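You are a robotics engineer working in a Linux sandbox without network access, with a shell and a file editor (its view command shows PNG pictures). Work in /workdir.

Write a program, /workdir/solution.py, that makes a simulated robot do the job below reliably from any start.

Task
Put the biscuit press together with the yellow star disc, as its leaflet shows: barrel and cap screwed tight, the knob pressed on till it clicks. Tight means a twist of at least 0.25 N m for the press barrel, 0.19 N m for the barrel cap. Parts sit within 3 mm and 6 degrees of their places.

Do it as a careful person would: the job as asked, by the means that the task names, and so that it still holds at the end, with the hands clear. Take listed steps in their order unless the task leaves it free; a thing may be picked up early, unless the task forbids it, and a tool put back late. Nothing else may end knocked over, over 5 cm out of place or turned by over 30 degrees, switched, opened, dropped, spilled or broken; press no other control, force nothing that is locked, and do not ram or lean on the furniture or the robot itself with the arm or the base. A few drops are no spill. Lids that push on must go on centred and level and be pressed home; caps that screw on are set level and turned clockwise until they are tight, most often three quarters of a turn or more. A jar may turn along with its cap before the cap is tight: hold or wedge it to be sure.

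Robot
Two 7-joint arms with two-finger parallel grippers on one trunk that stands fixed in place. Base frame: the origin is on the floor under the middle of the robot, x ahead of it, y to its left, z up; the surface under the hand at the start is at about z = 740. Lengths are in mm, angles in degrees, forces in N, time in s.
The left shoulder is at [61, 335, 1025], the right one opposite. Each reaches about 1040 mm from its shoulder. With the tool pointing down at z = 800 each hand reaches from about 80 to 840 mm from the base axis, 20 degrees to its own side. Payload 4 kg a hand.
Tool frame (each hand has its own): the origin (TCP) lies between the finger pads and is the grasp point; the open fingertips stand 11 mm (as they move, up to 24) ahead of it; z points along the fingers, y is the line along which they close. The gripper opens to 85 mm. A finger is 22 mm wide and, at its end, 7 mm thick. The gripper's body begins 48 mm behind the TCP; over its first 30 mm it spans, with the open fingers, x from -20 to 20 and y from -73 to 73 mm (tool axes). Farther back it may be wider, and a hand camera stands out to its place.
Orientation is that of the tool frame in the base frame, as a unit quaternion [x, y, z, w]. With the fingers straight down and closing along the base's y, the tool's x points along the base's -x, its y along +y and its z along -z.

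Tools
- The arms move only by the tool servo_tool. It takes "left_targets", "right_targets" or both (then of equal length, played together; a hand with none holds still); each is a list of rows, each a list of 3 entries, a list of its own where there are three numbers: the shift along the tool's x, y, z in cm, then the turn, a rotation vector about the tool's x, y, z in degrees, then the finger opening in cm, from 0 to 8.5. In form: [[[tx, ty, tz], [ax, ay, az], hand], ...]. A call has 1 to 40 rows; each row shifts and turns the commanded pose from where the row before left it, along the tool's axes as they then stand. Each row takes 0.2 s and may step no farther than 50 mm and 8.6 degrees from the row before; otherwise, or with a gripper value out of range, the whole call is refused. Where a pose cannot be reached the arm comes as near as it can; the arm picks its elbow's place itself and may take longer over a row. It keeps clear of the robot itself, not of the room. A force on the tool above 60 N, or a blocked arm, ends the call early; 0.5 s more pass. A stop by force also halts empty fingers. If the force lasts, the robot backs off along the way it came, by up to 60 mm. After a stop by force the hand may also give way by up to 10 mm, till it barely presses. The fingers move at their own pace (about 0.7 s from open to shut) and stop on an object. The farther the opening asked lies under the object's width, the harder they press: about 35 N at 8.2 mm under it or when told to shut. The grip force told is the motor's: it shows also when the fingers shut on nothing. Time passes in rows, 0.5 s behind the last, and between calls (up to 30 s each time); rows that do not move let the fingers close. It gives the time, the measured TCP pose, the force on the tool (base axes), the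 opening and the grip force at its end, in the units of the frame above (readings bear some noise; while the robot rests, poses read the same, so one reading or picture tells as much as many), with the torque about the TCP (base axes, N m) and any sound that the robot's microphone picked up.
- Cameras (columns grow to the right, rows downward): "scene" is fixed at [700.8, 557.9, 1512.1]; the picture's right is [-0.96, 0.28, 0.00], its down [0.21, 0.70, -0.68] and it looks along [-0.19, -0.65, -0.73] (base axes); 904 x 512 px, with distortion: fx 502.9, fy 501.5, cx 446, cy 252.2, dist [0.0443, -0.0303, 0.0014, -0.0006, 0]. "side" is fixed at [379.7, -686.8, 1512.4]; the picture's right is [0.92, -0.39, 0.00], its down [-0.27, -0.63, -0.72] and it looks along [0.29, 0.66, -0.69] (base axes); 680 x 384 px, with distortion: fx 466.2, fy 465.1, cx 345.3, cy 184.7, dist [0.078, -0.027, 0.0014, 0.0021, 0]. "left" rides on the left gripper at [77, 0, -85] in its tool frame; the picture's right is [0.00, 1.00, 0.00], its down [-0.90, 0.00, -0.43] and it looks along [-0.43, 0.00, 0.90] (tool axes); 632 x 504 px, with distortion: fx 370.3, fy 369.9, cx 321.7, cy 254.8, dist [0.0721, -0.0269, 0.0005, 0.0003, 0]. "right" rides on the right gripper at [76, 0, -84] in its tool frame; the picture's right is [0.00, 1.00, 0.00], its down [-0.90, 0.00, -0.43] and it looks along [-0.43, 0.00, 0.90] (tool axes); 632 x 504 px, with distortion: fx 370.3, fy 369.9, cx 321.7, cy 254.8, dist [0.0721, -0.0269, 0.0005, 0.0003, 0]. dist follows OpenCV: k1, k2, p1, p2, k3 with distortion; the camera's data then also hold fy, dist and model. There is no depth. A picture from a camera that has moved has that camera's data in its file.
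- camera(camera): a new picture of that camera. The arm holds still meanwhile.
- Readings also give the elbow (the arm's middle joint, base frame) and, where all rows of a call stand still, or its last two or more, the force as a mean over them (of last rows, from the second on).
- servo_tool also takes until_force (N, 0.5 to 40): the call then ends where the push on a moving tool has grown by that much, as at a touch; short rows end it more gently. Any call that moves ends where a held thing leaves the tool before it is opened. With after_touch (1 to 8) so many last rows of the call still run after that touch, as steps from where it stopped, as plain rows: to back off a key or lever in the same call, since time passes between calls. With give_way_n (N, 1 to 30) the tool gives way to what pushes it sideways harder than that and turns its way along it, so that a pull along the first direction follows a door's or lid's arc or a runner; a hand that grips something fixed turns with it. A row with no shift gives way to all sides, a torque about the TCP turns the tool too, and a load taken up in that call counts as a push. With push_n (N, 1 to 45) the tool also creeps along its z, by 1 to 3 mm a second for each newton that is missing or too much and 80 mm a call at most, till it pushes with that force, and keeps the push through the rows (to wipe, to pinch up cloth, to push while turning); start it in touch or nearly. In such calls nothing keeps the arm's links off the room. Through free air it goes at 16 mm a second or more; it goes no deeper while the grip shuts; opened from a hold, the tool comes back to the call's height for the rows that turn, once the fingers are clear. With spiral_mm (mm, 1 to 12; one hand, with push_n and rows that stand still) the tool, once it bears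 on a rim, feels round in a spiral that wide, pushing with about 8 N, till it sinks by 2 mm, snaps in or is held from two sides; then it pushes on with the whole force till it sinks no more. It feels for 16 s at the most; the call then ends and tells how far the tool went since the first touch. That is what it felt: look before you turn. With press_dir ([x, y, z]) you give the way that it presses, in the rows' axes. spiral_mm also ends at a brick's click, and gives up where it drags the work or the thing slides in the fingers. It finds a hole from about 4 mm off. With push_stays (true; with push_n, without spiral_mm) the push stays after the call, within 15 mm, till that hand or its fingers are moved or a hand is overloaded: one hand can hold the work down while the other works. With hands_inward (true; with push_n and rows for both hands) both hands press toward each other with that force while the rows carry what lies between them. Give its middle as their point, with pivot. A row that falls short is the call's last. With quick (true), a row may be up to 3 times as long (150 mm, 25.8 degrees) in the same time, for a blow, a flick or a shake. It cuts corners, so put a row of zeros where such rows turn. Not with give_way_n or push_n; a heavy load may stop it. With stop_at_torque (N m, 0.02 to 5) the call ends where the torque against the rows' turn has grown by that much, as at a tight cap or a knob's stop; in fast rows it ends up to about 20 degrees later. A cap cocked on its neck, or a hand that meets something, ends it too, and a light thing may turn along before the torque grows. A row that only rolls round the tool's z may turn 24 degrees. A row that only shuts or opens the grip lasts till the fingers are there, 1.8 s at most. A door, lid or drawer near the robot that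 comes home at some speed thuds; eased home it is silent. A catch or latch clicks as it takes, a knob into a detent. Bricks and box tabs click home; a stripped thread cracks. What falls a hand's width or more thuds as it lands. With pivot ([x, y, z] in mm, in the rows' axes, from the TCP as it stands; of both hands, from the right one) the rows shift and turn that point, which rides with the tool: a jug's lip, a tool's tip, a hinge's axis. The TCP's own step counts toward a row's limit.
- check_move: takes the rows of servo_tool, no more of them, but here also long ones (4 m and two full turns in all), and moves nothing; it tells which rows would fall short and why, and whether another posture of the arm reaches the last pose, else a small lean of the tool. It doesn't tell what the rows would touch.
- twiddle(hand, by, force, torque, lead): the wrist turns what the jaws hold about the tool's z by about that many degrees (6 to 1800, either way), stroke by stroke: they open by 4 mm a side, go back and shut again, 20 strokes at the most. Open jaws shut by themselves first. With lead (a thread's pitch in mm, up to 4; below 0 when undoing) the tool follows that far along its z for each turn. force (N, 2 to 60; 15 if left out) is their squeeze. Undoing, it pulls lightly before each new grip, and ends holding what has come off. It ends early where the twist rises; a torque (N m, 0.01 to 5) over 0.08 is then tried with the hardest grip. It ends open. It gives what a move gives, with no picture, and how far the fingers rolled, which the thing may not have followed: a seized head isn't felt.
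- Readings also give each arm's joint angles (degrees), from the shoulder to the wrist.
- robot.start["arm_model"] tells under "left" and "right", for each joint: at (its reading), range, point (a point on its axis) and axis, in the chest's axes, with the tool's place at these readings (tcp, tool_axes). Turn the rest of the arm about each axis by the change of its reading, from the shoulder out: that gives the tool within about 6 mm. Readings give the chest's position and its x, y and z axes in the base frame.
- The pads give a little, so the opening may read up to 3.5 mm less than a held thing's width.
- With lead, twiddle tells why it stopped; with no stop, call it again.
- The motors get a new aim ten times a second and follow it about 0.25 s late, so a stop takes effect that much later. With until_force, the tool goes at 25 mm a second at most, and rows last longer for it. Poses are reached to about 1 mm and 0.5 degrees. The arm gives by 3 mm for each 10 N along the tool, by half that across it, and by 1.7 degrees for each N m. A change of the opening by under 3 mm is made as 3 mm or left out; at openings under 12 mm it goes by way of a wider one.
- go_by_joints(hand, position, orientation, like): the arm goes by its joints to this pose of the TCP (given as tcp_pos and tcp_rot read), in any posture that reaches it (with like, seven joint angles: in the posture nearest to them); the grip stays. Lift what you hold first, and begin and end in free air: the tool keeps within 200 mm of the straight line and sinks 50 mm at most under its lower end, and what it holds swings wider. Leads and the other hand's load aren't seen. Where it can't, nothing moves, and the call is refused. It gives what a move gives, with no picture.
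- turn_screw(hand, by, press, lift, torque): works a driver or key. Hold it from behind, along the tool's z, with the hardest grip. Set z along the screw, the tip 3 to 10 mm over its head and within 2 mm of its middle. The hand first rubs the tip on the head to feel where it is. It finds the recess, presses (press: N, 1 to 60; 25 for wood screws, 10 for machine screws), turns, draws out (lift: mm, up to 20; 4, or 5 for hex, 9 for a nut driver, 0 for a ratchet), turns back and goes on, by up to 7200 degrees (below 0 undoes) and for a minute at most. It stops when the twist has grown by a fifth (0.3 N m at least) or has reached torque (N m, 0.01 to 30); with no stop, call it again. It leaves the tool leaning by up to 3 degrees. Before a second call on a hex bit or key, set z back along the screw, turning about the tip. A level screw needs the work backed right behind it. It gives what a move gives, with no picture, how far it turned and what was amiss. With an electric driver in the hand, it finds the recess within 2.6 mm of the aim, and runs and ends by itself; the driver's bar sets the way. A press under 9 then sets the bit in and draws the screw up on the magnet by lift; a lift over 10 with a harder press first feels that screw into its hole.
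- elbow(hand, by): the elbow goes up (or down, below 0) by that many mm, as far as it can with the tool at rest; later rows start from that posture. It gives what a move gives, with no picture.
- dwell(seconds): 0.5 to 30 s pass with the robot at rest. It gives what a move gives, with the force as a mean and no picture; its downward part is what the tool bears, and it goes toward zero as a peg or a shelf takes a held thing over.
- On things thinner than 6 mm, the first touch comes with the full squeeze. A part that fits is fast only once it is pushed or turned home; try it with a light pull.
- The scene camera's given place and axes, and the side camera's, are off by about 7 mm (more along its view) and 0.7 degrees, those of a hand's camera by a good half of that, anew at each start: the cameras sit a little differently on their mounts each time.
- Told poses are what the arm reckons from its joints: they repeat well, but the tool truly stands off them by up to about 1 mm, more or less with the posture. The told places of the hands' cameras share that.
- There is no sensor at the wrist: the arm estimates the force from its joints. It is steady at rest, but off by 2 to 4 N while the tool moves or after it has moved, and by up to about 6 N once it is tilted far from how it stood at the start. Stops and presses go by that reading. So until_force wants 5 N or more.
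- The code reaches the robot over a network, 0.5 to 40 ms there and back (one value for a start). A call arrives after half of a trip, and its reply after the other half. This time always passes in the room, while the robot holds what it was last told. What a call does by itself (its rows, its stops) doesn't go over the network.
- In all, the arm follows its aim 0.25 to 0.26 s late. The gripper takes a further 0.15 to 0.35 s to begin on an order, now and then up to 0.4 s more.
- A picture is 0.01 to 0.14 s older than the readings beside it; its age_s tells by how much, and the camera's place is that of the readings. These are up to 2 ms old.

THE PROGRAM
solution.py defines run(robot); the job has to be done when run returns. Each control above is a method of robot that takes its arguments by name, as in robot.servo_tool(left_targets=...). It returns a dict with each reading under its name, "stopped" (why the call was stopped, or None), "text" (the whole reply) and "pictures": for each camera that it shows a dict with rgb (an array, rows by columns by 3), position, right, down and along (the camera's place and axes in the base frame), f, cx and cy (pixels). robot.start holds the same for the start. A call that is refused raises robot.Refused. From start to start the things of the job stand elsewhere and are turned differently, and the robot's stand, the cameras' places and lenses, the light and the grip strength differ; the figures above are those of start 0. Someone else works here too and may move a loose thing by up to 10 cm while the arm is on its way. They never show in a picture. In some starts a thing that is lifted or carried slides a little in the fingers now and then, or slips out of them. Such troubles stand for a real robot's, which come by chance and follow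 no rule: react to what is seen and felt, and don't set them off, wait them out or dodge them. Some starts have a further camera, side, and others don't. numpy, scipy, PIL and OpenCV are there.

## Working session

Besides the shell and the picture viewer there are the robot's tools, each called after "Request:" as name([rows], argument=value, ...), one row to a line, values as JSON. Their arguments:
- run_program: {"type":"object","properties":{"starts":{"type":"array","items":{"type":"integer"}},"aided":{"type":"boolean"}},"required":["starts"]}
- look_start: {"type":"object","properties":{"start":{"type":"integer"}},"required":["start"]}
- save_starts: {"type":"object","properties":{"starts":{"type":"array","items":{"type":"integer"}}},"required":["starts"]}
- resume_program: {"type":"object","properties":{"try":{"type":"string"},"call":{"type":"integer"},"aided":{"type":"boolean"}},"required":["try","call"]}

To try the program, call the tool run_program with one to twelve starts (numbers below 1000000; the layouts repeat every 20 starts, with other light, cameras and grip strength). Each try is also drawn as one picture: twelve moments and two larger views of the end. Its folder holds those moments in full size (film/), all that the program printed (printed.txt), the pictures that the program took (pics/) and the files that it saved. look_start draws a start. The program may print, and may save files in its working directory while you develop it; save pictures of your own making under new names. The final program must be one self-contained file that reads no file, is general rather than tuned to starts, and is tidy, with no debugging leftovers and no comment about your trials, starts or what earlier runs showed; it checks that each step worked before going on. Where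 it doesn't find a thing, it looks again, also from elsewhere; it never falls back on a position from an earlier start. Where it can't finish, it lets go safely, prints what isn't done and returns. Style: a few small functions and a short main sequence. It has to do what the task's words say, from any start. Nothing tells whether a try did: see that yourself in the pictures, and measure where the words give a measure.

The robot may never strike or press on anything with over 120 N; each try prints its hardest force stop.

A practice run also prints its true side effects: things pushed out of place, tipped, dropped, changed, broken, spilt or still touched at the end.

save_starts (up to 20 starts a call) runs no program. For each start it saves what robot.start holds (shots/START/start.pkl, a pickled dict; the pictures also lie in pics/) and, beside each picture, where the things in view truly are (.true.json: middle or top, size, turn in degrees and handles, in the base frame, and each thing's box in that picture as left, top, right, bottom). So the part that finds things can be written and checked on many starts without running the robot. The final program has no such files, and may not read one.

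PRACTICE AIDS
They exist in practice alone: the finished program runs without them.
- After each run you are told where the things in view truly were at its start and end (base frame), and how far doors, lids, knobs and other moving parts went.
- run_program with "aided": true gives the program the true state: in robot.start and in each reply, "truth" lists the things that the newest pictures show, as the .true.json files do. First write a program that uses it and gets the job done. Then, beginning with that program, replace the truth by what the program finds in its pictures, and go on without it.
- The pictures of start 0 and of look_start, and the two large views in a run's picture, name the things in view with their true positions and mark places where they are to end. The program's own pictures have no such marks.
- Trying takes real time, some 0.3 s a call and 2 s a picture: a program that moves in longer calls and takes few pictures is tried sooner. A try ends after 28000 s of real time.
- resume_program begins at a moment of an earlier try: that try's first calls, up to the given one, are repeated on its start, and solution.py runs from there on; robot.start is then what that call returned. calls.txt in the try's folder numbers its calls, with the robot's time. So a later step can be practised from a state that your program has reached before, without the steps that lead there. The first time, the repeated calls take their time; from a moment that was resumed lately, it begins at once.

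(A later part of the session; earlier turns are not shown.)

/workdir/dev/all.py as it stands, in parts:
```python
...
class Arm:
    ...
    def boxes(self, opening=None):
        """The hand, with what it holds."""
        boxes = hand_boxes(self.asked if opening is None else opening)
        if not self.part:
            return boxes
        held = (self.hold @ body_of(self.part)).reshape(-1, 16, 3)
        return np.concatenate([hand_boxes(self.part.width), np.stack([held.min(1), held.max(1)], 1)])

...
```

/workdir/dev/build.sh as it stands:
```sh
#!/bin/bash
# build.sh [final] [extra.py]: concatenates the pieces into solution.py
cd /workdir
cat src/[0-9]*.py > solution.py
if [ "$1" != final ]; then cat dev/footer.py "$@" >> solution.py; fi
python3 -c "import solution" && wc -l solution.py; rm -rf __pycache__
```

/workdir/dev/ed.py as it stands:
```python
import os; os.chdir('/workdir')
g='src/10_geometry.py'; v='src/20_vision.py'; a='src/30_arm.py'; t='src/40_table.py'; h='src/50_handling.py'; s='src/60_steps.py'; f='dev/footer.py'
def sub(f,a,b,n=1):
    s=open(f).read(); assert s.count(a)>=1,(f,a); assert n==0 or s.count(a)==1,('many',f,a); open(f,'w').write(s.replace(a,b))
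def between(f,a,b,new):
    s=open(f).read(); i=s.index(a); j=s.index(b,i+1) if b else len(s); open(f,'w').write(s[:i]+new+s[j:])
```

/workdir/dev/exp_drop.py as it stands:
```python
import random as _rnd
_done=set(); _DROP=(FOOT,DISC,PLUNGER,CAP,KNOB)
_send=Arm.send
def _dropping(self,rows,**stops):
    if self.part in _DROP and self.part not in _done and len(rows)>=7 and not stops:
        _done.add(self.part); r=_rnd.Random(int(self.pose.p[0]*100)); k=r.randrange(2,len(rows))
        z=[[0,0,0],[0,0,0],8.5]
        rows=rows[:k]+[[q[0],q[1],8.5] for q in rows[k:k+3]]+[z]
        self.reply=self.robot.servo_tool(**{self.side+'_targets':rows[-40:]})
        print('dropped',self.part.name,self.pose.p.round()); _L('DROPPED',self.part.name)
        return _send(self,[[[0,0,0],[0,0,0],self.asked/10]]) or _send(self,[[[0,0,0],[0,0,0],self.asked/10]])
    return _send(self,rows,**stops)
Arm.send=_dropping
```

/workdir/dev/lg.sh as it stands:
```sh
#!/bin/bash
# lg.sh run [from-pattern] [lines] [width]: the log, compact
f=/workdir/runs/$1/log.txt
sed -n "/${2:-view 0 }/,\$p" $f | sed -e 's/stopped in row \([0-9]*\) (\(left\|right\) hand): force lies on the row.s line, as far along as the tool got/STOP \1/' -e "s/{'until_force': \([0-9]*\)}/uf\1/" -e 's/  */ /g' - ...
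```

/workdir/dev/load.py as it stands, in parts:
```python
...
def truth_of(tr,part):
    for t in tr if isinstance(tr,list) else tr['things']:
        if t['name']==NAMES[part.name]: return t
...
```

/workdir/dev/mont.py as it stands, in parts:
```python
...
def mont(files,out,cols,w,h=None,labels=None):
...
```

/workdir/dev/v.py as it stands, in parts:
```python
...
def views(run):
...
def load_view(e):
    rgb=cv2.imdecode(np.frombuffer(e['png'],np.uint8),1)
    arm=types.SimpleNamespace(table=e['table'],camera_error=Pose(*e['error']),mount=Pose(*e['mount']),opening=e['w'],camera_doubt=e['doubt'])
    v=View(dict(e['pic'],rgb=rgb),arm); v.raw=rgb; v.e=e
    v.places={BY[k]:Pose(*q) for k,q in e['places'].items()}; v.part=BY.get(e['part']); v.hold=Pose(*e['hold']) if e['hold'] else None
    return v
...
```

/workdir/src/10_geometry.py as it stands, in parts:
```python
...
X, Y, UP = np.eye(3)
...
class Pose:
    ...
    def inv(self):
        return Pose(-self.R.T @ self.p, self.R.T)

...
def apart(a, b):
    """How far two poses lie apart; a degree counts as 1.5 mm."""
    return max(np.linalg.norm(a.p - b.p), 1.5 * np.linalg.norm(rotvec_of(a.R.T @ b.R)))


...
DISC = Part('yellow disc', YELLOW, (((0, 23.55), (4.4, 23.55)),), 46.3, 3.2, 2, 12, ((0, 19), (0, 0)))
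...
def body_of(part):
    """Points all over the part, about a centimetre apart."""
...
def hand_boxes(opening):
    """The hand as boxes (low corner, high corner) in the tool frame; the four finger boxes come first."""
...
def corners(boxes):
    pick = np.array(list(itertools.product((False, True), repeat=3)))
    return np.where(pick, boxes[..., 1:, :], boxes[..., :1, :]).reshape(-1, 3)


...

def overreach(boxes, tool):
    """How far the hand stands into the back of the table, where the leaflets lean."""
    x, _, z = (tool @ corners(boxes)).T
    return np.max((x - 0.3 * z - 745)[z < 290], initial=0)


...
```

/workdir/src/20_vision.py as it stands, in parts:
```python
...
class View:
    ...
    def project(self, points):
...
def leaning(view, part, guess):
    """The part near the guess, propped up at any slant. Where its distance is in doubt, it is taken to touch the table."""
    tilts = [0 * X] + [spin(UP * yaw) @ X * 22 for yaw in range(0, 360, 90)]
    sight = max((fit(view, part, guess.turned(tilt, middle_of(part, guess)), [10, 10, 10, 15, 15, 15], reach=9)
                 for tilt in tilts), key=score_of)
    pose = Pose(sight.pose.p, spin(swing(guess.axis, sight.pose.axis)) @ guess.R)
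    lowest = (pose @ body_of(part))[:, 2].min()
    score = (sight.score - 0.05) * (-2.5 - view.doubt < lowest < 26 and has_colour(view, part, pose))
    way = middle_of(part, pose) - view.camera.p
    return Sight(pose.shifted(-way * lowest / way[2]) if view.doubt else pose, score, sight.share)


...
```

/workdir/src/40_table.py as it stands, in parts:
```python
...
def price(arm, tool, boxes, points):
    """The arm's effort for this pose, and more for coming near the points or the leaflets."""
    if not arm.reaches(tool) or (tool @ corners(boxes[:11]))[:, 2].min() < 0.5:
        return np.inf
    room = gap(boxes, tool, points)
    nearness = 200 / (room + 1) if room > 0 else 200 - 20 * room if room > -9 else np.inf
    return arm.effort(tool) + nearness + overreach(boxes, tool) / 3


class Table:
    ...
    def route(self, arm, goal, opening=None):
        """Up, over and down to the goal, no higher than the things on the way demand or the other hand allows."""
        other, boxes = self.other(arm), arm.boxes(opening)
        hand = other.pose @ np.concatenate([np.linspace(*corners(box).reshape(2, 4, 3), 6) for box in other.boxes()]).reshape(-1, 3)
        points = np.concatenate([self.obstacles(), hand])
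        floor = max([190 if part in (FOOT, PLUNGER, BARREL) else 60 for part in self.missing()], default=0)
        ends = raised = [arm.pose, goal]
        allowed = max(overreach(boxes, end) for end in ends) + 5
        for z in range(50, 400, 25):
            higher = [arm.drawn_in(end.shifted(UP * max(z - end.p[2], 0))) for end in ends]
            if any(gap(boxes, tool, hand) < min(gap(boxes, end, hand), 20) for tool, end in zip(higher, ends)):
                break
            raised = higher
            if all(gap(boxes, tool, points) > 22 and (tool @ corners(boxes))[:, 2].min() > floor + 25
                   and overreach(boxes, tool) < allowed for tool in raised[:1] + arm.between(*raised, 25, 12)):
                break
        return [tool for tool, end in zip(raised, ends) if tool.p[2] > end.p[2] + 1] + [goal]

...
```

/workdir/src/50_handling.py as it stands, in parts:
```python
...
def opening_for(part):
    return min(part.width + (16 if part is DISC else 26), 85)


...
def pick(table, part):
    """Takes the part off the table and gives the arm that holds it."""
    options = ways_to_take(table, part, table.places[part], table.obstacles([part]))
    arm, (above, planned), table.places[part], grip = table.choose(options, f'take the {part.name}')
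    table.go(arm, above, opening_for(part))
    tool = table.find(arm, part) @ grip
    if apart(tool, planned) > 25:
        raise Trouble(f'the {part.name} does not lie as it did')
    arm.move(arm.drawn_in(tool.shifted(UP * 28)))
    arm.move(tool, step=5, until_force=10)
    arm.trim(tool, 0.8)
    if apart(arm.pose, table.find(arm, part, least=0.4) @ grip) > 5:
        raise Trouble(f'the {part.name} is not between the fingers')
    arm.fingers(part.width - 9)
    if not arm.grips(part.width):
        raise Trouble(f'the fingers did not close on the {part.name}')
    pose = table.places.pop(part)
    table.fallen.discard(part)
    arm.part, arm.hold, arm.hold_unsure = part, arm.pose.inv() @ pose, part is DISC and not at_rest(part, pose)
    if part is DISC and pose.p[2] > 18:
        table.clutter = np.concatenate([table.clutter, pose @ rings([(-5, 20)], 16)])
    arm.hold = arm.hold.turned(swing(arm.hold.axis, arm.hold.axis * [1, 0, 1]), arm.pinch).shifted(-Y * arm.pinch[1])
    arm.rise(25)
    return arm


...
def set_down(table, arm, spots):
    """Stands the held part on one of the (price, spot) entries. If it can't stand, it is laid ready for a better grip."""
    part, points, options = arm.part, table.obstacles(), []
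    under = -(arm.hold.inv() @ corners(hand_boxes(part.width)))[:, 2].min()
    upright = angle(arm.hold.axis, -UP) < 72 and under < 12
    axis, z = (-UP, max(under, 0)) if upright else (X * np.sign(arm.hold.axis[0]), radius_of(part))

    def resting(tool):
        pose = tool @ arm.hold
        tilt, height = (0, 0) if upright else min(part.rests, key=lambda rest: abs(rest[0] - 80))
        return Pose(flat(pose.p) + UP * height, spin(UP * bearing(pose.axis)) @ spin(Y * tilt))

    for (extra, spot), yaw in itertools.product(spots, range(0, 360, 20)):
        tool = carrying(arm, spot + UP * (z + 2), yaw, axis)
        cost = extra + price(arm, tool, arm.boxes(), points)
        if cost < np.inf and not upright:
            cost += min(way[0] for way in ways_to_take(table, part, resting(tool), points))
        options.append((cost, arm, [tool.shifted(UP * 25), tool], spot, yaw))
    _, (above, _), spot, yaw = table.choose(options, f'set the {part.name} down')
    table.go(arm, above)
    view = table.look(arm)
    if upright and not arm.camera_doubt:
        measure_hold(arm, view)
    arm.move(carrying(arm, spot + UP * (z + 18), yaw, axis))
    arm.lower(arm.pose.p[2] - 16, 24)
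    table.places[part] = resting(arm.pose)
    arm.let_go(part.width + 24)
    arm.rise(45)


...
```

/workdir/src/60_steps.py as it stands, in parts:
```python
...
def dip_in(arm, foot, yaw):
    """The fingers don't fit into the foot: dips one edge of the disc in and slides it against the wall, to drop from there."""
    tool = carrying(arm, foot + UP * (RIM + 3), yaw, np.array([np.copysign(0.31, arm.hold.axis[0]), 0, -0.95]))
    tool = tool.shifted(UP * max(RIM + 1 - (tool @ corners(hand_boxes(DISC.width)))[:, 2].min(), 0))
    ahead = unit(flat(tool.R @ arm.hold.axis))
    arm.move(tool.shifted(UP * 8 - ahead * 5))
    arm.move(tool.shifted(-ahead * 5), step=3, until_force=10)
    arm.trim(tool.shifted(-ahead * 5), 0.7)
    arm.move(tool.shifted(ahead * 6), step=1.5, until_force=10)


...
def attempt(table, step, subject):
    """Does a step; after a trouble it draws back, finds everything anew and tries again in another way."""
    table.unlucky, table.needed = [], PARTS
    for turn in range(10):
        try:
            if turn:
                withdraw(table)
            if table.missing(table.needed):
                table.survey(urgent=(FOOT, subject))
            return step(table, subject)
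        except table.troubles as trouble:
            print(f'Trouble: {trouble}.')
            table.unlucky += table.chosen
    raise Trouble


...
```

Request:
run_program(starts=[155,156,157], aided=true)

```text
start 155: the program ran to its end; ended at 451 s after 303 calls; force stops 0; side effects: none; picture: runs/047_start155/film.png
truly, at the start (base frame, mm): biscuit press foot middle [635.0, 23.0, 752.0], turned 68.0 degrees; yellow star disc middle [614.0, -368.0, 761.0], turned 66.0 degrees; press plunger middle [764.0, -122.0, 813.0], turned -178.0 degrees; press barrel middle [620.0, -151.0, 763.0], turned -37.0 degrees; barrel cap middle [507.0, -159.0, 750.0], turned 81.0 degrees; plunger knob middle [523.0, 51.0, 754.0], turned 121.0 degrees; pressing block middle [580.0, 285.0, 752.0], turned 90.0 degrees; pressing block middle [670.0, 285.0, 752.0], turned 90.0 degrees; pink flower disc middle [543.0, -336.0, 761.0], turned 66.0 degrees; strainer plate middle [590.0, 390.0, 748.0], turned 90.0 degrees; disc rest middle [614.0, -368.0, 749.0], turned 156.0 degrees; thrust collar middle [755.0, 285.0, 744.0], turned 90.0 degrees; pressing plate middle [710.0, 390.0, 753.0], turned 90.0 degrees; green clover disc middle [686.0, -399.0, 761.0], turned 66.0 degrees
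truly, at the end (base frame, mm): biscuit press foot middle [400.0, 1.0, 752.0], turned -78.0 degrees; yellow star disc middle [399.0, 1.0, 754.0], turned 79.0 degrees; press plunger middle [764.0, -122.0, 813.0], turned -178.0 degrees; press barrel middle [620.0, -151.0, 763.0], turned -37.0 degrees; barrel cap middle [507.0, -159.0, 750.0], turned 81.0 degrees; plunger knob middle [523.0, 51.0, 754.0], turned 121.0 degrees; pink flower disc middle [543.0, -336.0, 761.0], turned 66.0 degrees; pressing block middle [580.0, 285.0, 752.0], turned 90.0 degrees; disc rest middle [614.0, -368.0, 749.0], turned 156.0 degrees; green clover disc middle [686.0, -399.0, 761.0], turned 66.0 degrees; pressing block middle [670.0, 285.0, 752.0], turned 90.0 degrees; strainer plate middle [590.0, 390.0, 748.0], turned 90.0 degrees
turning the foot over on purpose
Trouble: the foot is not between the fingers.
Trouble: the foot is not between the fingers.
Trouble: the foot stands upside down.
Trouble: the yellow disc slipped out of the fingers.
Trouble: the yellow disc slipped out of the fingers.
Trouble: the yellow disc is not seen where it was.
Trouble: the left arm was stopped: stopped in row 7 (left hand): the force on the tool changed by as much as was asked; the commanded pose now lies on the row's line, as far along as the tool got.
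Trouble: the yellow disc slipped out of the fingers.
Traceback (most recent call last):
  File "solution.py", line 1492, in run
    try: _run(_Robot(robot))
         ~~~~^^^^^^^^^^^^^^^
  File "solution.py", line 1400, in run
    attempt(table, fit_part, to_do[0])
    ~~~~~~~^^^^^^^^^^^^^^^^^^^^^^^^^^^
  File "solution.py", line 1373, in attempt
    return step(table, subject)
  File "solution.py", line 1503, in fit_part
    if part is BARREL: raise KeyboardInterrupt_('enough')
                       ^^^^^^^^^^^^^^^^^^^^^^^^^^^^^^^^^^
<run_path>.KeyboardInterrupt_: enough

t=451 calls=303 views=61 cpu=66

start 156: the program ran to its end; ended at 284 s after 154 calls; force stops 0; side effects: none; picture: runs/047_start156/film.png
truly, at the start (base frame, mm): biscuit press foot middle [736.0, 152.0, 752.0], turned -119.0 degrees; yellow star disc middle [619.0, -260.0, 761.0], turned 87.0 degrees; press plunger middle [629.0, -71.0, 813.0], turned 162.0 degrees; press barrel middle [741.0, -81.0, 763.0], turned -8.0 degrees; barrel cap middle [612.0, 107.0, 750.0], turned 41.0 degrees; plunger knob middle [814.0, -162.0, 754.0], turned -20.0 degrees; pressing block middle [630.0, 385.0, 752.0], turned 90.0 degrees; strainer plate middle [640.0, 490.0, 748.0], turned 90.0 degrees; pressing block middle [720.0, 385.0, 752.0], turned 90.0 degrees; pink flower disc middle [541.0, -255.0, 761.0], turned 87.0 degrees
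truly, at the end (base frame, mm): biscuit press foot middle [460.0, -4.0, 752.0], turned -37.0 degrees; yellow star disc middle [460.0, -4.0, 754.0], turned 162.0 degrees; press plunger middle [629.0, -71.0, 813.0], turned 162.0 degrees; press barrel middle [741.0, -81.0, 763.0], turned -8.0 degrees; barrel cap middle [612.0, 107.0, 750.0], turned 41.0 degrees; plunger knob middle [814.0, -162.0, 754.0], turned -20.0 degrees; pink flower disc middle [541.0, -255.0, 761.0], turned 87.0 degrees; disc rest middle [619.0, -260.0, 749.0], turned 177.0 degrees; strainer plate middle [640.0, 490.0, 748.0], turned 90.0 degrees; pressing block middle [630.0, 385.0, 752.0], turned 90.0 degrees; green clover disc middle [697.0, -264.0, 761.0], turned 87.0 degrees; pressing block middle [720.0, 385.0, 752.0], turned 90.0 degrees; pressing plate middle [760.0, 490.0, 753.0], turned 90.0 degrees
turning the foot over on purpose
Trouble: the foot is not between the fingers.
Trouble: the foot does not lie as it did.
Trouble: the foot is not between the fingers.
Trouble: the foot slipped out of the fingers.
Traceback (most recent call last):
  File "solution.py", line 1492, in run
    try: _run(_Robot(robot))
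         ~~~~^^^^^^^^^^^^^^^
  File "solution.py", line 1400, in run
    attempt(table, fit_part, to_do[0])
    ~~~~~~~^^^^^^^^^^^^^^^^^^^^^^^^^^^
  File "solution.py", line 1373, in attempt
    return step(table, subject)
  File "solution.py", line 1503, in fit_part
    if part is BARREL: raise KeyboardInterrupt_('enough')
                       ^^^^^^^^^^^^^^^^^^^^^^^^^^^^^^^^^^
<run_path>.KeyboardInterrupt_: enough

t=284 calls=154 views=35 cpu=58

start 157: the program ran to its end; ended at 314 s after 198 calls; force stops 0; side effects: none; picture: runs/047_start157/film.png
truly, at the start (base frame, mm): biscuit press foot middle [715.0, -80.0, 752.0], turned -99.0 degrees; yellow star disc middle [551.0, -277.0, 761.0], turned 59.0 degrees; press plunger middle [620.0, -69.0, 813.0], turned 171.0 degrees; press barrel middle [496.0, -96.0, 763.0], turned -19.0 degrees; barrel cap middle [544.0, 38.0, 750.0], turned -70.0 degrees; plunger knob middle [542.0, 117.0, 754.0], turned -43.0 degrees; pink flower disc middle [485.0, -237.0, 761.0], turned 59.0 degrees; disc rest middle [551.0, -277.0, 749.0], turned 149.0 degrees; green clover disc middle [618.0, -318.0, 761.0], turned 59.0 degrees; pressing block middle [530.0, 385.0, 752.0], turned 90.0 degrees; pressing block middle [620.0, 385.0, 752.0], turned 90.0 degrees; thrust collar middle [705.0, 385.0, 744.0], turned 90.0 degrees; carton leaflet middle [886.0, 180.0, 873.0], turned 90.0 degrees; strainer plate middle [540.0, 490.0, 748.0], turned 90.0 degrees
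truly, at the end (base frame, mm): biscuit press foot middle [401.0, -6.0, 752.0], turned 99.0 degrees; yellow star disc middle [401.0, -5.0, 754.0], turned 160.0 degrees; press plunger middle [620.0, -69.0, 813.0], turned 171.0 degrees; press barrel middle [496.0, -96.0, 763.0], turned -19.0 degrees; barrel cap middle [544.0, 38.0, 750.0], turned -70.0 degrees; plunger knob middle [542.0, 117.0, 754.0], turned -43.0 degrees; pink flower disc middle [485.0, -237.0, 761.0], turned 59.0 degrees; strainer plate middle [540.0, 490.0, 748.0], turned 90.0 degrees; pressing block middle [530.0, 385.0, 752.0], turned 90.0 degrees; disc rest middle [551.0, -277.0, 749.0], turned 149.0 degrees; pressing block middle [620.0, 385.0, 752.0], turned 90.0 degrees; pressing plate middle [660.0, 490.0, 753.0], turned 90.0 degrees; green clover disc middle [618.0, -318.0, 761.0], turned 59.0 degrees; thrust collar middle [705.0, 385.0, 744.0], turned 90.0 degrees
turning the foot over on purpose
Trouble: the foot stands upside down.
Traceback (most recent call last):
  File "solution.py", line 1492, in run
    try: _run(_Robot(robot))
         ~~~~^^^^^^^^^^^^^^^
  File "solution.py", line 1400, in run
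    attempt(table, fit_part, to_do[0])
    ~~~~~~~^^^^^^^^^^^^^^^^^^^^^^^^^^^
  File "solution.py", line 1373, in attempt
    return step(table, subject)
  File "solution.py", line 1503, in fit_part
    if part is BARREL: raise KeyboardInterrupt_('enough')
                       ^^^^^^^^^^^^^^^^^^^^^^^^^^^^^^^^^^
<run_path>.KeyboardInterrupt_: enough

t=314 calls=198 views=41 cpu=41
```

```bash
cd /workdir; dev/lg.sh 047_start155 '> insert yellow' 175 230 | sed -e 's/ J \[.*ez [0-9]*//' | grep -v " view \|look over\|> place_foot\|> fit_part\|> insert\|> withdraw\|elbow\|29[0-9]\.[0-9 ]*\] yaw\|30[0-9]\.[0-9 ]*\] yaw\|27[0-9]\.[0-9 ]*\] yaw" | sed -e 's/= survey.*yellow disc/= survey disc/' -e 's/stopped in row \([0-9]*\).*left the tool.*/LEFT in row \1/' | cut -c1-165 | head -84
```

```text
 310.4 c189 > pick yellow disc
 310.4 c190 = choose take the yellow disc price 79 of 201/504
 313.9 c191 . R 12 [ 617.1 -363.8 96.8] yaw 170 lean 7.7 w 62.3 F [-1.4, -0.9, 0.1] 
 313.9 c192 = see yellow disc [ 613.5 -366.8 19. ] score 0.99 share 1.00 err [-0.5 1.2 0.2] true [614.0, -368.0, 761.0] tilt 0 yaw 66.0
 315.0 c193 . R 2 [ 615.8 -367.5 69.3] yaw 170 lean 7.9 w 62.3 F [-0.6, -0.4, -0.5] 
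 316.9 c194 . R 7 uf10 [ 616.8 -366.6 41.6] yaw 170 lean 7.9 w 62.3 F [0.6, -3.1, 0.3] 
 317.8 c195 . R 2 [ 616.9 -366.6 41.8] yaw 170 lean 7.9 w 62.3 F [0.6, -3.0, 0.2] 
 318.8 c196 . R 2 [ 616.1 -367.7 41.7] yaw 170 lean 7.9 w 62.3 F [0.8, -3.4, -0.1] 
 318.8 c197 = see yellow disc [ 613.1 -366.8 19. ] score 0.99 share 1.00 err [-0.9 1.2 0.2] true [614.0, -368.0, 761.0] tilt 0 yaw 66.0
 320.2 c198 . R 1 [ 616.1 -367. 41.1] yaw 170 lean 8.2 w 46.4 F [0.0, -2.9, 0.9] 
 320.9 c199 . R 1 [ 616.1 -367. 41.1] yaw 170 lean 8.2 w 46.4 F [0.1, -3.0, 1.1] 
 322.1 c200 . R 3 [ 615.8 -367. 66.6] yaw 170 lean 8.2 w 46.4 F [-0.5, -1.8, -3.5] 
 322.1 c201 = choose bring the yellow disc to the press price 22 of 41/48
 325.2 c202 . R 15 [450.8 -60.3 74.8] yaw -137 lean 8.2 w 37.2 F [0.6, -3.7, -1.1] LEFT in row 12
 325.2 c202 TROUBLE in insert the yellow disc slipped out of the fingers
 325.2 c202 = lose LOST yellow disc [448.6 -62.4 0. ]
 326.3 c203 . R 1 [450.8 -60.4 74.8] yaw -137 lean 8.2 w 51.1 F [0.0, -3.3, -1.4] 
 327.0 c204 . R 1 [450.8 -60.5 74.8] yaw -137 lean 8.2 w 51.1 F [-0.1, -3.3, -1.4] 
 328.6 c205 . R 5 [457.4 -54. 138.7] yaw -137 lean 8.2 w 51.1 F [-0.9, -1.9, 0.0] 
 328.6 c205 > survey 
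 333.1 c211 = survey knob [522. 52.2 0. ] ax [0. 0. 1.]; barrel [ 666. -184.2 23.4] ax [-0.8 0.6 0. ]; plunger [ 763.1 -120.7 -0. ] ax [0. 0. 1.]; cap [ 506.5 -158.4
 333.1 c211 > pick yellow disc
 333.1 c212 = choose take the yellow disc price 18 of 1287/2016
 338.3 c213 . R 9 [ 493.8 -104.4 88.7] yaw -70 lean 16.9 w 62.3 F [0.3, -1.8, -0.3] 
 338.3 c214 = see yellow disc [ 493.3 -114.4 10.4] score 1.00 share 1.00 err [-0.7 2.2 2.5] true [494.0, -116.0, 750.0] tilt 21 yaw 131.0
 339.8 c215 . R 3 [ 494.5 -111.9 55.7] yaw -71 lean 7.6 w 62.3 F [-1.9, -2.7, 0.5] 
 341.7 c216 . R 7 uf10 [ 493.4 -112.3 26.1] yaw -71 lean 7.6 w 62.3 F [-0.7, -2.3, -0.6] 
 341.7 c217 = see yellow disc [ 493.8 -115.5 8.5] score 0.95 share 1.00 err [-0.3 1.1 0.6] true [494.0, -116.0, 750.0] tilt 21 yaw 131.0
 343.4 c218 . R 1 [ 493.6 -112.2 26.5] yaw -71 lean 7.5 w 46.7 F [-0.8, -2.3, -0.3] 
 344.1 c219 . R 1 [ 493.5 -112.2 26.5] yaw -71 lean 7.5 w 46.7 F [-0.7, -2.2, -0.1] 
 345.2 c220 . R 3 [ 493.5 -112.4 51.4] yaw -71 lean 7.5 w 46.7 F [-0.5, -3.1, -0.9] 
 345.2 c220 > set_down right
 345.2 c221 = choose set the yellow disc down price 36 of 114/144
 349.0 c222 . R 15 [480.5 178.1 49.9] yaw -60 lean 10.6 w 46.7 F [-2.5, -1.5, -0.4] 
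 350.5 c224 > measure_hold 
 350.5 c224 = measure_hold yellow disc moved [-0.6 0.1 1.7] (underside [-0.7 0.1 1.7]) turned [ 0.3 -2.2 0.1] scores 0.88 err [-0.3 0.5 -0.8] true [479.0, 180.0, 773
 351.6 c225 . R 2 [481.5 177.5 43.7] yaw -60 lean 12.8 w 46.7 F [-0.3, -2.6, -0.2] 
 355.6 c226 . R 18 uf6 [481.7 177.8 23.7] yaw -60 lean 12.8 w 46.7 F [1.1, -0.6, 2.0] STOP 18
 357.0 c227 . R 1 [481.6 177.8 23.7] yaw -60 lean 12.8 w 70.9 F [1.2, -0.5, 1.6] 
 357.7 c228 . R 1 [481.7 177.8 23.8] yaw -60 lean 12.8 w 70.9 F [1.1, -0.5, 1.5] 
 359.0 c229 . R 4 [481.7 177.9 68.7] yaw -60 lean 12.8 w 70.9 F [-0.6, -1.6, -0.2] 
 359.0 c229 > pick yellow disc
 359.0 c230 = choose take the yellow disc price 4 of 263/504
 361.4 c231 . R 7 [480.5 180.1 77.2] yaw -97 lean 0.3 w 62.9 F [-1.9, -1.5, 1.4] 
 361.4 c232 = see yellow disc [480.3 180.4 0. ] score 0.97 share 1.00 err [-0.7 0.4 0.2] true [481.0, 180.0, 742.0] tilt 0 yaw 139.0
 362.7 c233 . R 2 [480.3 180.1 50.6] yaw -97 lean 0.1 w 62.9 F [0.6, -1.7, -1.0] 
 364.6 c234 . R 7 uf10 [480.5 180. 22.5] yaw -97 lean 0.2 w 62.9 F [0.3, -2.3, -0.4] 
 364.6 c235 = see yellow disc [480.4 179.7 0. ] score 0.92 share 1.00 err [-0.6 -0.3 0.2] true [481.0, 180.0, 742.0] tilt 0 yaw 139.0
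 366.6 c236 . R 1 [480.3 180.7 22.6] yaw -97 lean 0.5 w 46.0 F [-0.1, -2.7, -1.5] 
 367.3 c237 . R 1 [480.3 180.7 22.6] yaw -97 lean 0.5 w 46.0 F [-0.1, -2.8, -1.5] 
 368.4 c238 . R 3 [480.2 180.6 47.7] yaw -97 lean 0.5 w 46.0 F [-0.6, -2.0, 0.2] 
 368.4 c239 = choose bring the yellow disc to the press price 26 of 41/48
 371.1 c240 . R 10 [466. 0.3 73. ] yaw -75 lean 0.3 w 35.5 F [-0.6, -0.1, 0.9] LEFT in row 10
 371.1 c240 TROUBLE in insert the yellow disc slipped out of the fingers
 371.1 c240 = lose LOST yellow disc [466.4 -0.7 0. ]
 372.3 c241 . R 1 [466. 0.3 73.1] yaw -75 lean 0.3 w 49.2 F [-0.8, -0.2, 1.0] 
 373.0 c242 . R 1 [466. 0.3 73. ] yaw -75 lean 0.3 w 49.2 F [-0.7, -0.1, 1.0] 
 374.5 c243 . R 5 [466.2 0.7 137.9] yaw -75 lean 0.3 w 49.6 F [-0.4, -1.6, 1.2] 
 374.5 c243 > survey 
 382.9 c252 = survey knob [522.9 51.9 0. ] ax [0. 0. 1.]; barrel [ 666.5 -184.1 23.4] ax [-0.8 0.6 0. ]; plunger [ 762.9 -120.6 -0. ] ax [0. 0. 1.]; cap [ 507.2 -157
 382.9 c252 > pick yellow disc
 382.9 c253 = choose take the yellow disc price 15 of 1485/2016
 390.1 c254 . R 12 [511. 12.2 88.2] yaw -101 lean 7.5 w 62.3 F [-1.2, -3.1, 0.5] 
 390.1 c255 = lose LOST yellow disc [512.9 11.4 16.4]
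 390.1 c255 TROUBLE in see the yellow disc is not seen where it was
 392.0 c256 . R 1 [511.2 12.4 88.6] yaw -101 lean 7.6 w 76.4 F [-1.1, -3.1, 0.2] 
 392.7 c257 . R 1 [511.2 12.4 88.6] yaw -101 lean 7.6 w 76.4 F [-1.0, -3.1, 0.3] 
 394.2 c258 . R 5 [508.3 20.9 152.8] yaw -101 lean 7.6 w 76.4 F [-0.9, -2.6, 1.0] 
 394.2 c258 > survey 
 407.2 c269 = survey knob [523.6 50.4 0. ] ax [0. 0. 1.]; barrel [ 666.2 -186.7 23.4] ax [-0.8 0.6 0. ]; plunger [ 762.8 -120.8 -0. ] ax [0. 0. 1.]; cap [ 506.2 -158
 407.2 c269 > pick yellow disc
 407.2 c270 = choose take the yellow disc price 14 of 1640/2016
 412.9 c271 . L 7 [506.7 4. 86.5] yaw 70 lean 11.9 w 61.9 F [0.3, 0.4, -1.3] 
 412.9 c272 = see yellow disc [508.6 9.7 -0. ] score 0.98 share 1.00 err [-0.4 -1.3 0.2] true [509.0, 11.0, 742.0] tilt 180 yaw 51.0
 414.4 c273 . L 3 [507.4 6.3 44.8] yaw 70 lean 16.0 w 61.9 F [1.2, -0.6, -1.7] 
 416.5 c274 . L 7 uf10 [508. 5.6 21.6] yaw 70 lean 16.0 w 61.9 F [1.3, -0.8, 0.8] STOP 7
 416.5 c274 TROUBLE in pick the left arm was stopped: stopped in row 7 (left hand): the force on the tool changed by as much as was asked; the commanded pose now lie
 417.6 c275 . L 1 [508. 5.6 21.6] yaw 70 lean 16.0 w 76.0 F [1.8, -0.7, -0.4] 
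 418.4 c276 . L 1 [508. 5.6 21.6] yaw 70 lean 16.0 w 76.0 F [1.7, -0.8, -0.5] 
 419.9 c277 . L 5 [501.8 -11.3 84. ] yaw 70 lean 15.9 w 76.0 F [0.5, 0.3, -1.5] 
 419.9 c277 > pick yellow disc
 419.9 c278 = choose take the yellow disc price 16 of 299/504
 421.9 c279 . L 4 [509.1 7.2 77.8] yaw 90 lean 8.0 w 61.9 F [0.8, -1.1, -0.8] 
 421.9 c280 = see yellow disc [508.6 9.4 -0. ] score 0.97 share 1.00 err [-0.4 -1.6 0.2] true [509.0, 11.0, 742.0] tilt 180 yaw 51.0
```

```bash
cd /workdir; for s in 155 156; do grep -B9 "TROUBLE in pick the foot" runs/047_start$s/log.txt | grep "= see\|TROUBLE\|uf\|until_force" | sed -e 's/  */ /g' -e 's/ J \[.*ez [0-9]*//' | cut -c1-170; done; echo; grep -h -B1 "TROUBLE.*disc slipped" runs/0[34]*/log.txt | grep servo | sed -e 's/  */ /g' -e 's/ J \[.*ez [0-9]*//' | grep "left the tool" | cut -c1-110
```

```text
 58.0 c20 = see foot [636.3 19.7 24.4] score 0.95 share 1.00 err [ 1.3 -3.3 0.2] true [635.0, 23.0, 752.0] tilt 0 yaw 68.0
 63.8 c22 . R servo 7 {'until_force': 10} [632.9 24.4 22.6] yaw -50 lean 44.7 w 84.0 F [-1.4, -3.2, 2.7] 
 63.8 c23 = see foot [630.7 26.6 24.4] score 0.90 share 1.00 err [-4.3 3.6 0.2] true [635.0, 23.0, 752.0] tilt 0 yaw 68.0
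 63.8 c23 TROUBLE in pick the foot is not between the fingers
 114.1 c48 = see foot [405. -22.5 28.8] score 1.00 share 1.00 err [-1.7 2.6 -0.2] true [416.0, -33.0, 769.0] tilt 90 yaw 49.0
 117.1 c50 . R servo 7 {'until_force': 10} [420.8 -35.9 35.3] yaw 140 lean 29.9 w 82.1 F [-0.2, -1.1, -0.4] 
 117.1 c51 = see foot [408.6 -25.8 28.8] score 0.93 share 1.00 err [ 1.8 -0.7 -0.2] true [416.0, -33.0, 769.0] tilt 90 yaw 49.0
 117.1 c51 TROUBLE in pick the foot is not between the fingers
 112.5 c37 = see foot [738.7 148.7 24.4] score 0.94 share 1.00 err [ 2.7 -3.3 0.2] true [736.0, 152.0, 752.0] tilt 0 yaw -119.0
 115.7 c39 . R servo 7 {'until_force': 10} [732.2 149.9 23.1] yaw -10 lean 45.1 w 83.7 F [-1.2, -1.2, 0.9] 
 115.7 c40 = see foot [763.7 141.8 24.4] score 0.46 share 1.00 err [ 27.7 -10.2 0.2] true [736.0, 152.0, 752.0] tilt 0 yaw -119.0
 115.7 c40 TROUBLE in pick the foot is not between the fingers
 126.6 c46 = see foot [733.3 152.8 24.4] score 0.96 share 0.64 err [-2.7 0.8 0.2] true [736.0, 152.0, 752.0] tilt 0 yaw -119.0
 126.6 c46 TROUBLE in pick the foot does not lie as it did
 140.2 c53 = see foot [734.5 153.3 24.4] score 0.90 share 1.00 err [-1.5 1.3 0.2] true [736.0, 152.0, 752.0] tilt 0 yaw -119.0
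 143.3 c55 . L servo 7 {'until_force': 10} [731.3 148.6 22.6] yaw 60 lean 45.2 w 83.7 F [-0.4, -0.5, -0.7] 
 143.3 c56 = see foot [729.4 144.2 24.4] score 0.96 share 1.00 err [-6.6 -7.8 0.2] true [736.0, 152.0, 752.0] tilt 0 yaw -119.0
 143.3 c56 TROUBLE in pick the foot is not between the fingers

 142.5 c78 . R servo 19 [546.6 -18. 74. ] yaw -90 lean 0.1 w 37.2 F [0.3, -1.0, -0.6] stopped in row 19 (right
 182.7 c123 . R servo 22 [521.7 -93. 98.2] yaw -155 lean 9.7 w 36.8 F [-1.0, 0.5, 0.7] stopped in row 10 (righ
 216.6 c147 . R servo 24 [423. 177.2 49.6] yaw -40 lean 16.3 w 35.7 F [0.8, -0.5, 2.1] stopped in row 24 (righ
 138.9 c82 . R servo 3 [ 721.3 -248.1 67. ] yaw -180 lean 7.9 w 37.2 F [2.1, 3.2, -1.8] stopped in row 3 (righ
 325.2 c202 . R servo 15 [450.8 -60.3 74.8] yaw -137 lean 8.2 w 37.2 F [0.6, -3.7, -1.1] stopped in row 12 (ri
 371.1 c240 . R servo 10 [466. 0.3 73. ] yaw -75 lean 0.3 w 35.5 F [-0.6, -0.1, 0.9] stopped in row 10 (right 
 433.4 c291 . L servo 3 [400.9 -4.3 61.6] yaw 120 lean 8.5 w 35.1 F [0.7, -0.5, -1.7] stopped in row 3 (left h
```

```bash
cd /workdir/dev; export OMP_NUM_THREADS=1; python3 - <<'E'
from v import *
E=pickle.load(open('/workdir/runs/047_start155/views.pkl','rb')); ims=[];lab=[]
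for e in E:
    t=truth_of(e['truth'],DISC) if e['truth'] else None
    if not t: continue
    v=load_view(e); c=np.array(t['centre'])-UP*740; u=v.project(c[None])[0]; d=np.linalg.norm(c-v.camera.p)
    if d<200 and 50<u[0]<580 and 50<u[1]<380:
        x,y=u.astype(int); r=int(36*370/d); im=v.raw[max(y-r,0):y+r,max(x-r,0):x+r,::-1]
        ims.append(cv2.resize(im,(300,300),interpolation=cv2.INTER_CUBIC)); lab.append('%d tilt %d'%(e['n'],t['tilt']))
k=[i for i in range(len(ims))]; k=k[:1]+k[4:6]+k[-6:-2]
best=None
for f in glob.glob('/workdir/shots/[0-9]/pics/*side.png')[:1]+glob.glob('/workdir/start0/pics/*side.png'): print(f)
mont.mont([ims[i] for i in k],'/workdir/dev/m1.png',4,300,300,[lab[i] for i in k])
E
ls /workdir/pics | head -20; ls /workdir/runs | head -8
```

```text
/workdir/shots/3/pics/000_side.png
/workdir/start0/pics/000_side.png
002_start0
003_start5
004_start5
005_start5
006_start5
007_start0
008_start5
009_start5
```

View /workdir/dev/m1.png

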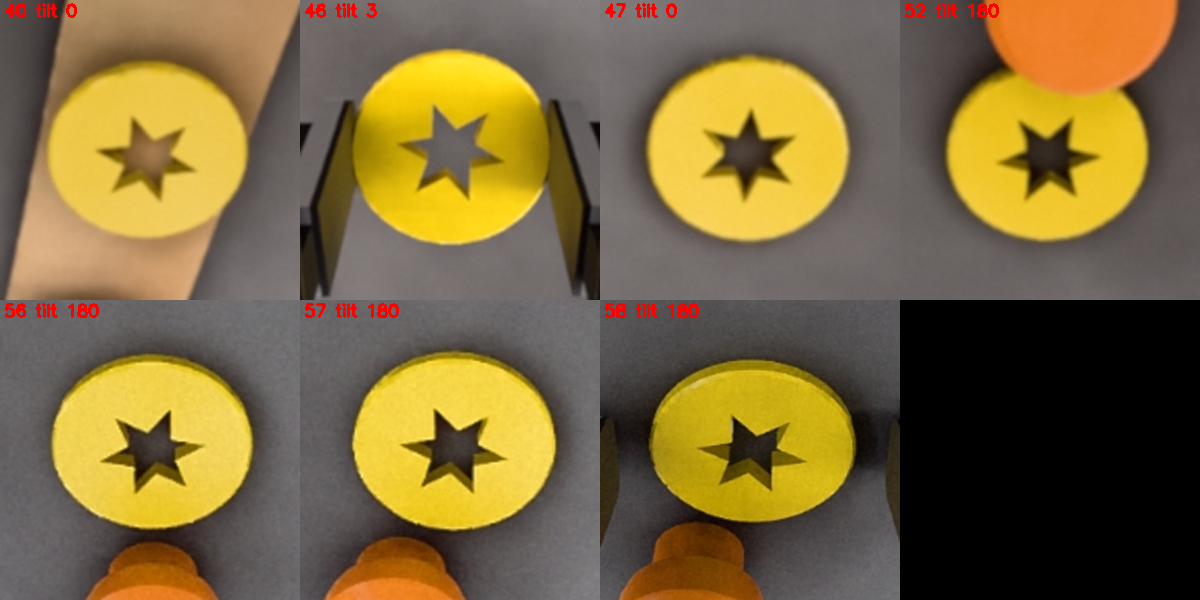

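```bash
cd /workdir/dev; python3 - <<'E'
from ed import *
sub(h,'''    if apart(tool, planned) > 25:
''','''    if apart(tool, planned) > 25 or lowest(hand_boxes(opening_for(part)), tool) < -0.7:
''')
sub(g,'''def overreach(boxes, tool):''','''def lowest(boxes, tool):
    return (tool @ corners(boxes))[:, 2].min()


def overreach(boxes, tool):''')
sub(t,"(tool @ corners(boxes[:11]))[:, 2].min() < 0.5","lowest(boxes[:11], tool) < 0.5")
sub(t,"(tool @ corners(boxes))[:, 2].min() > floor + 25","lowest(boxes, tool) > floor + 25")
sub(h,"under = -(arm.hold.inv() @ corners(hand_boxes(part.width)))[:, 2].min()","under = -lowest(hand_boxes(part.width), arm.hold.inv())")
sub(s,"(tool @ corners(hand_boxes(DISC.width)))[:, 2].min()","lowest(hand_boxes(DISC.width), tool)")
sub(v,"    lowest = (pose @ body_of(part))[:, 2].min()","    bottom = (pose @ body_of(part))[:, 2].min()")
sub(v,"view.doubt < lowest < 26","view.doubt < bottom < 26")
sub(v,"-way * lowest / way[2]","-way * bottom / way[2]")
sub(s,"for turn in range(10):","for turn in range(15):")
E
cd ..; grep -n "lowest" src/*.py | cut -c1-150; dev/build.sh dev/exp_drop.py
```

```text
src/10_geometry.py:165:def lowest(boxes, tool):
src/40_table.py:9:    if not arm.reaches(tool) or lowest(boxes[:11], tool) < 0.5:
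src/40_table.py:122:            if all(gap(boxes, tool, points) > 22 and lowest(boxes, tool) > floor + 25
src/50_handling.py:59:    if apart(tool, planned) > 25 or lowest(hand_boxes(opening_for(part)), tool) < -0.7:
src/50_handling.py:112:    under = -lowest(hand_boxes(part.width), arm.hold.inv())
src/60_steps.py:104:    tool = tool.shifted(UP * max(RIM + 1 - lowest(hand_boxes(DISC.width), tool), 0))
1512 solution.py
```

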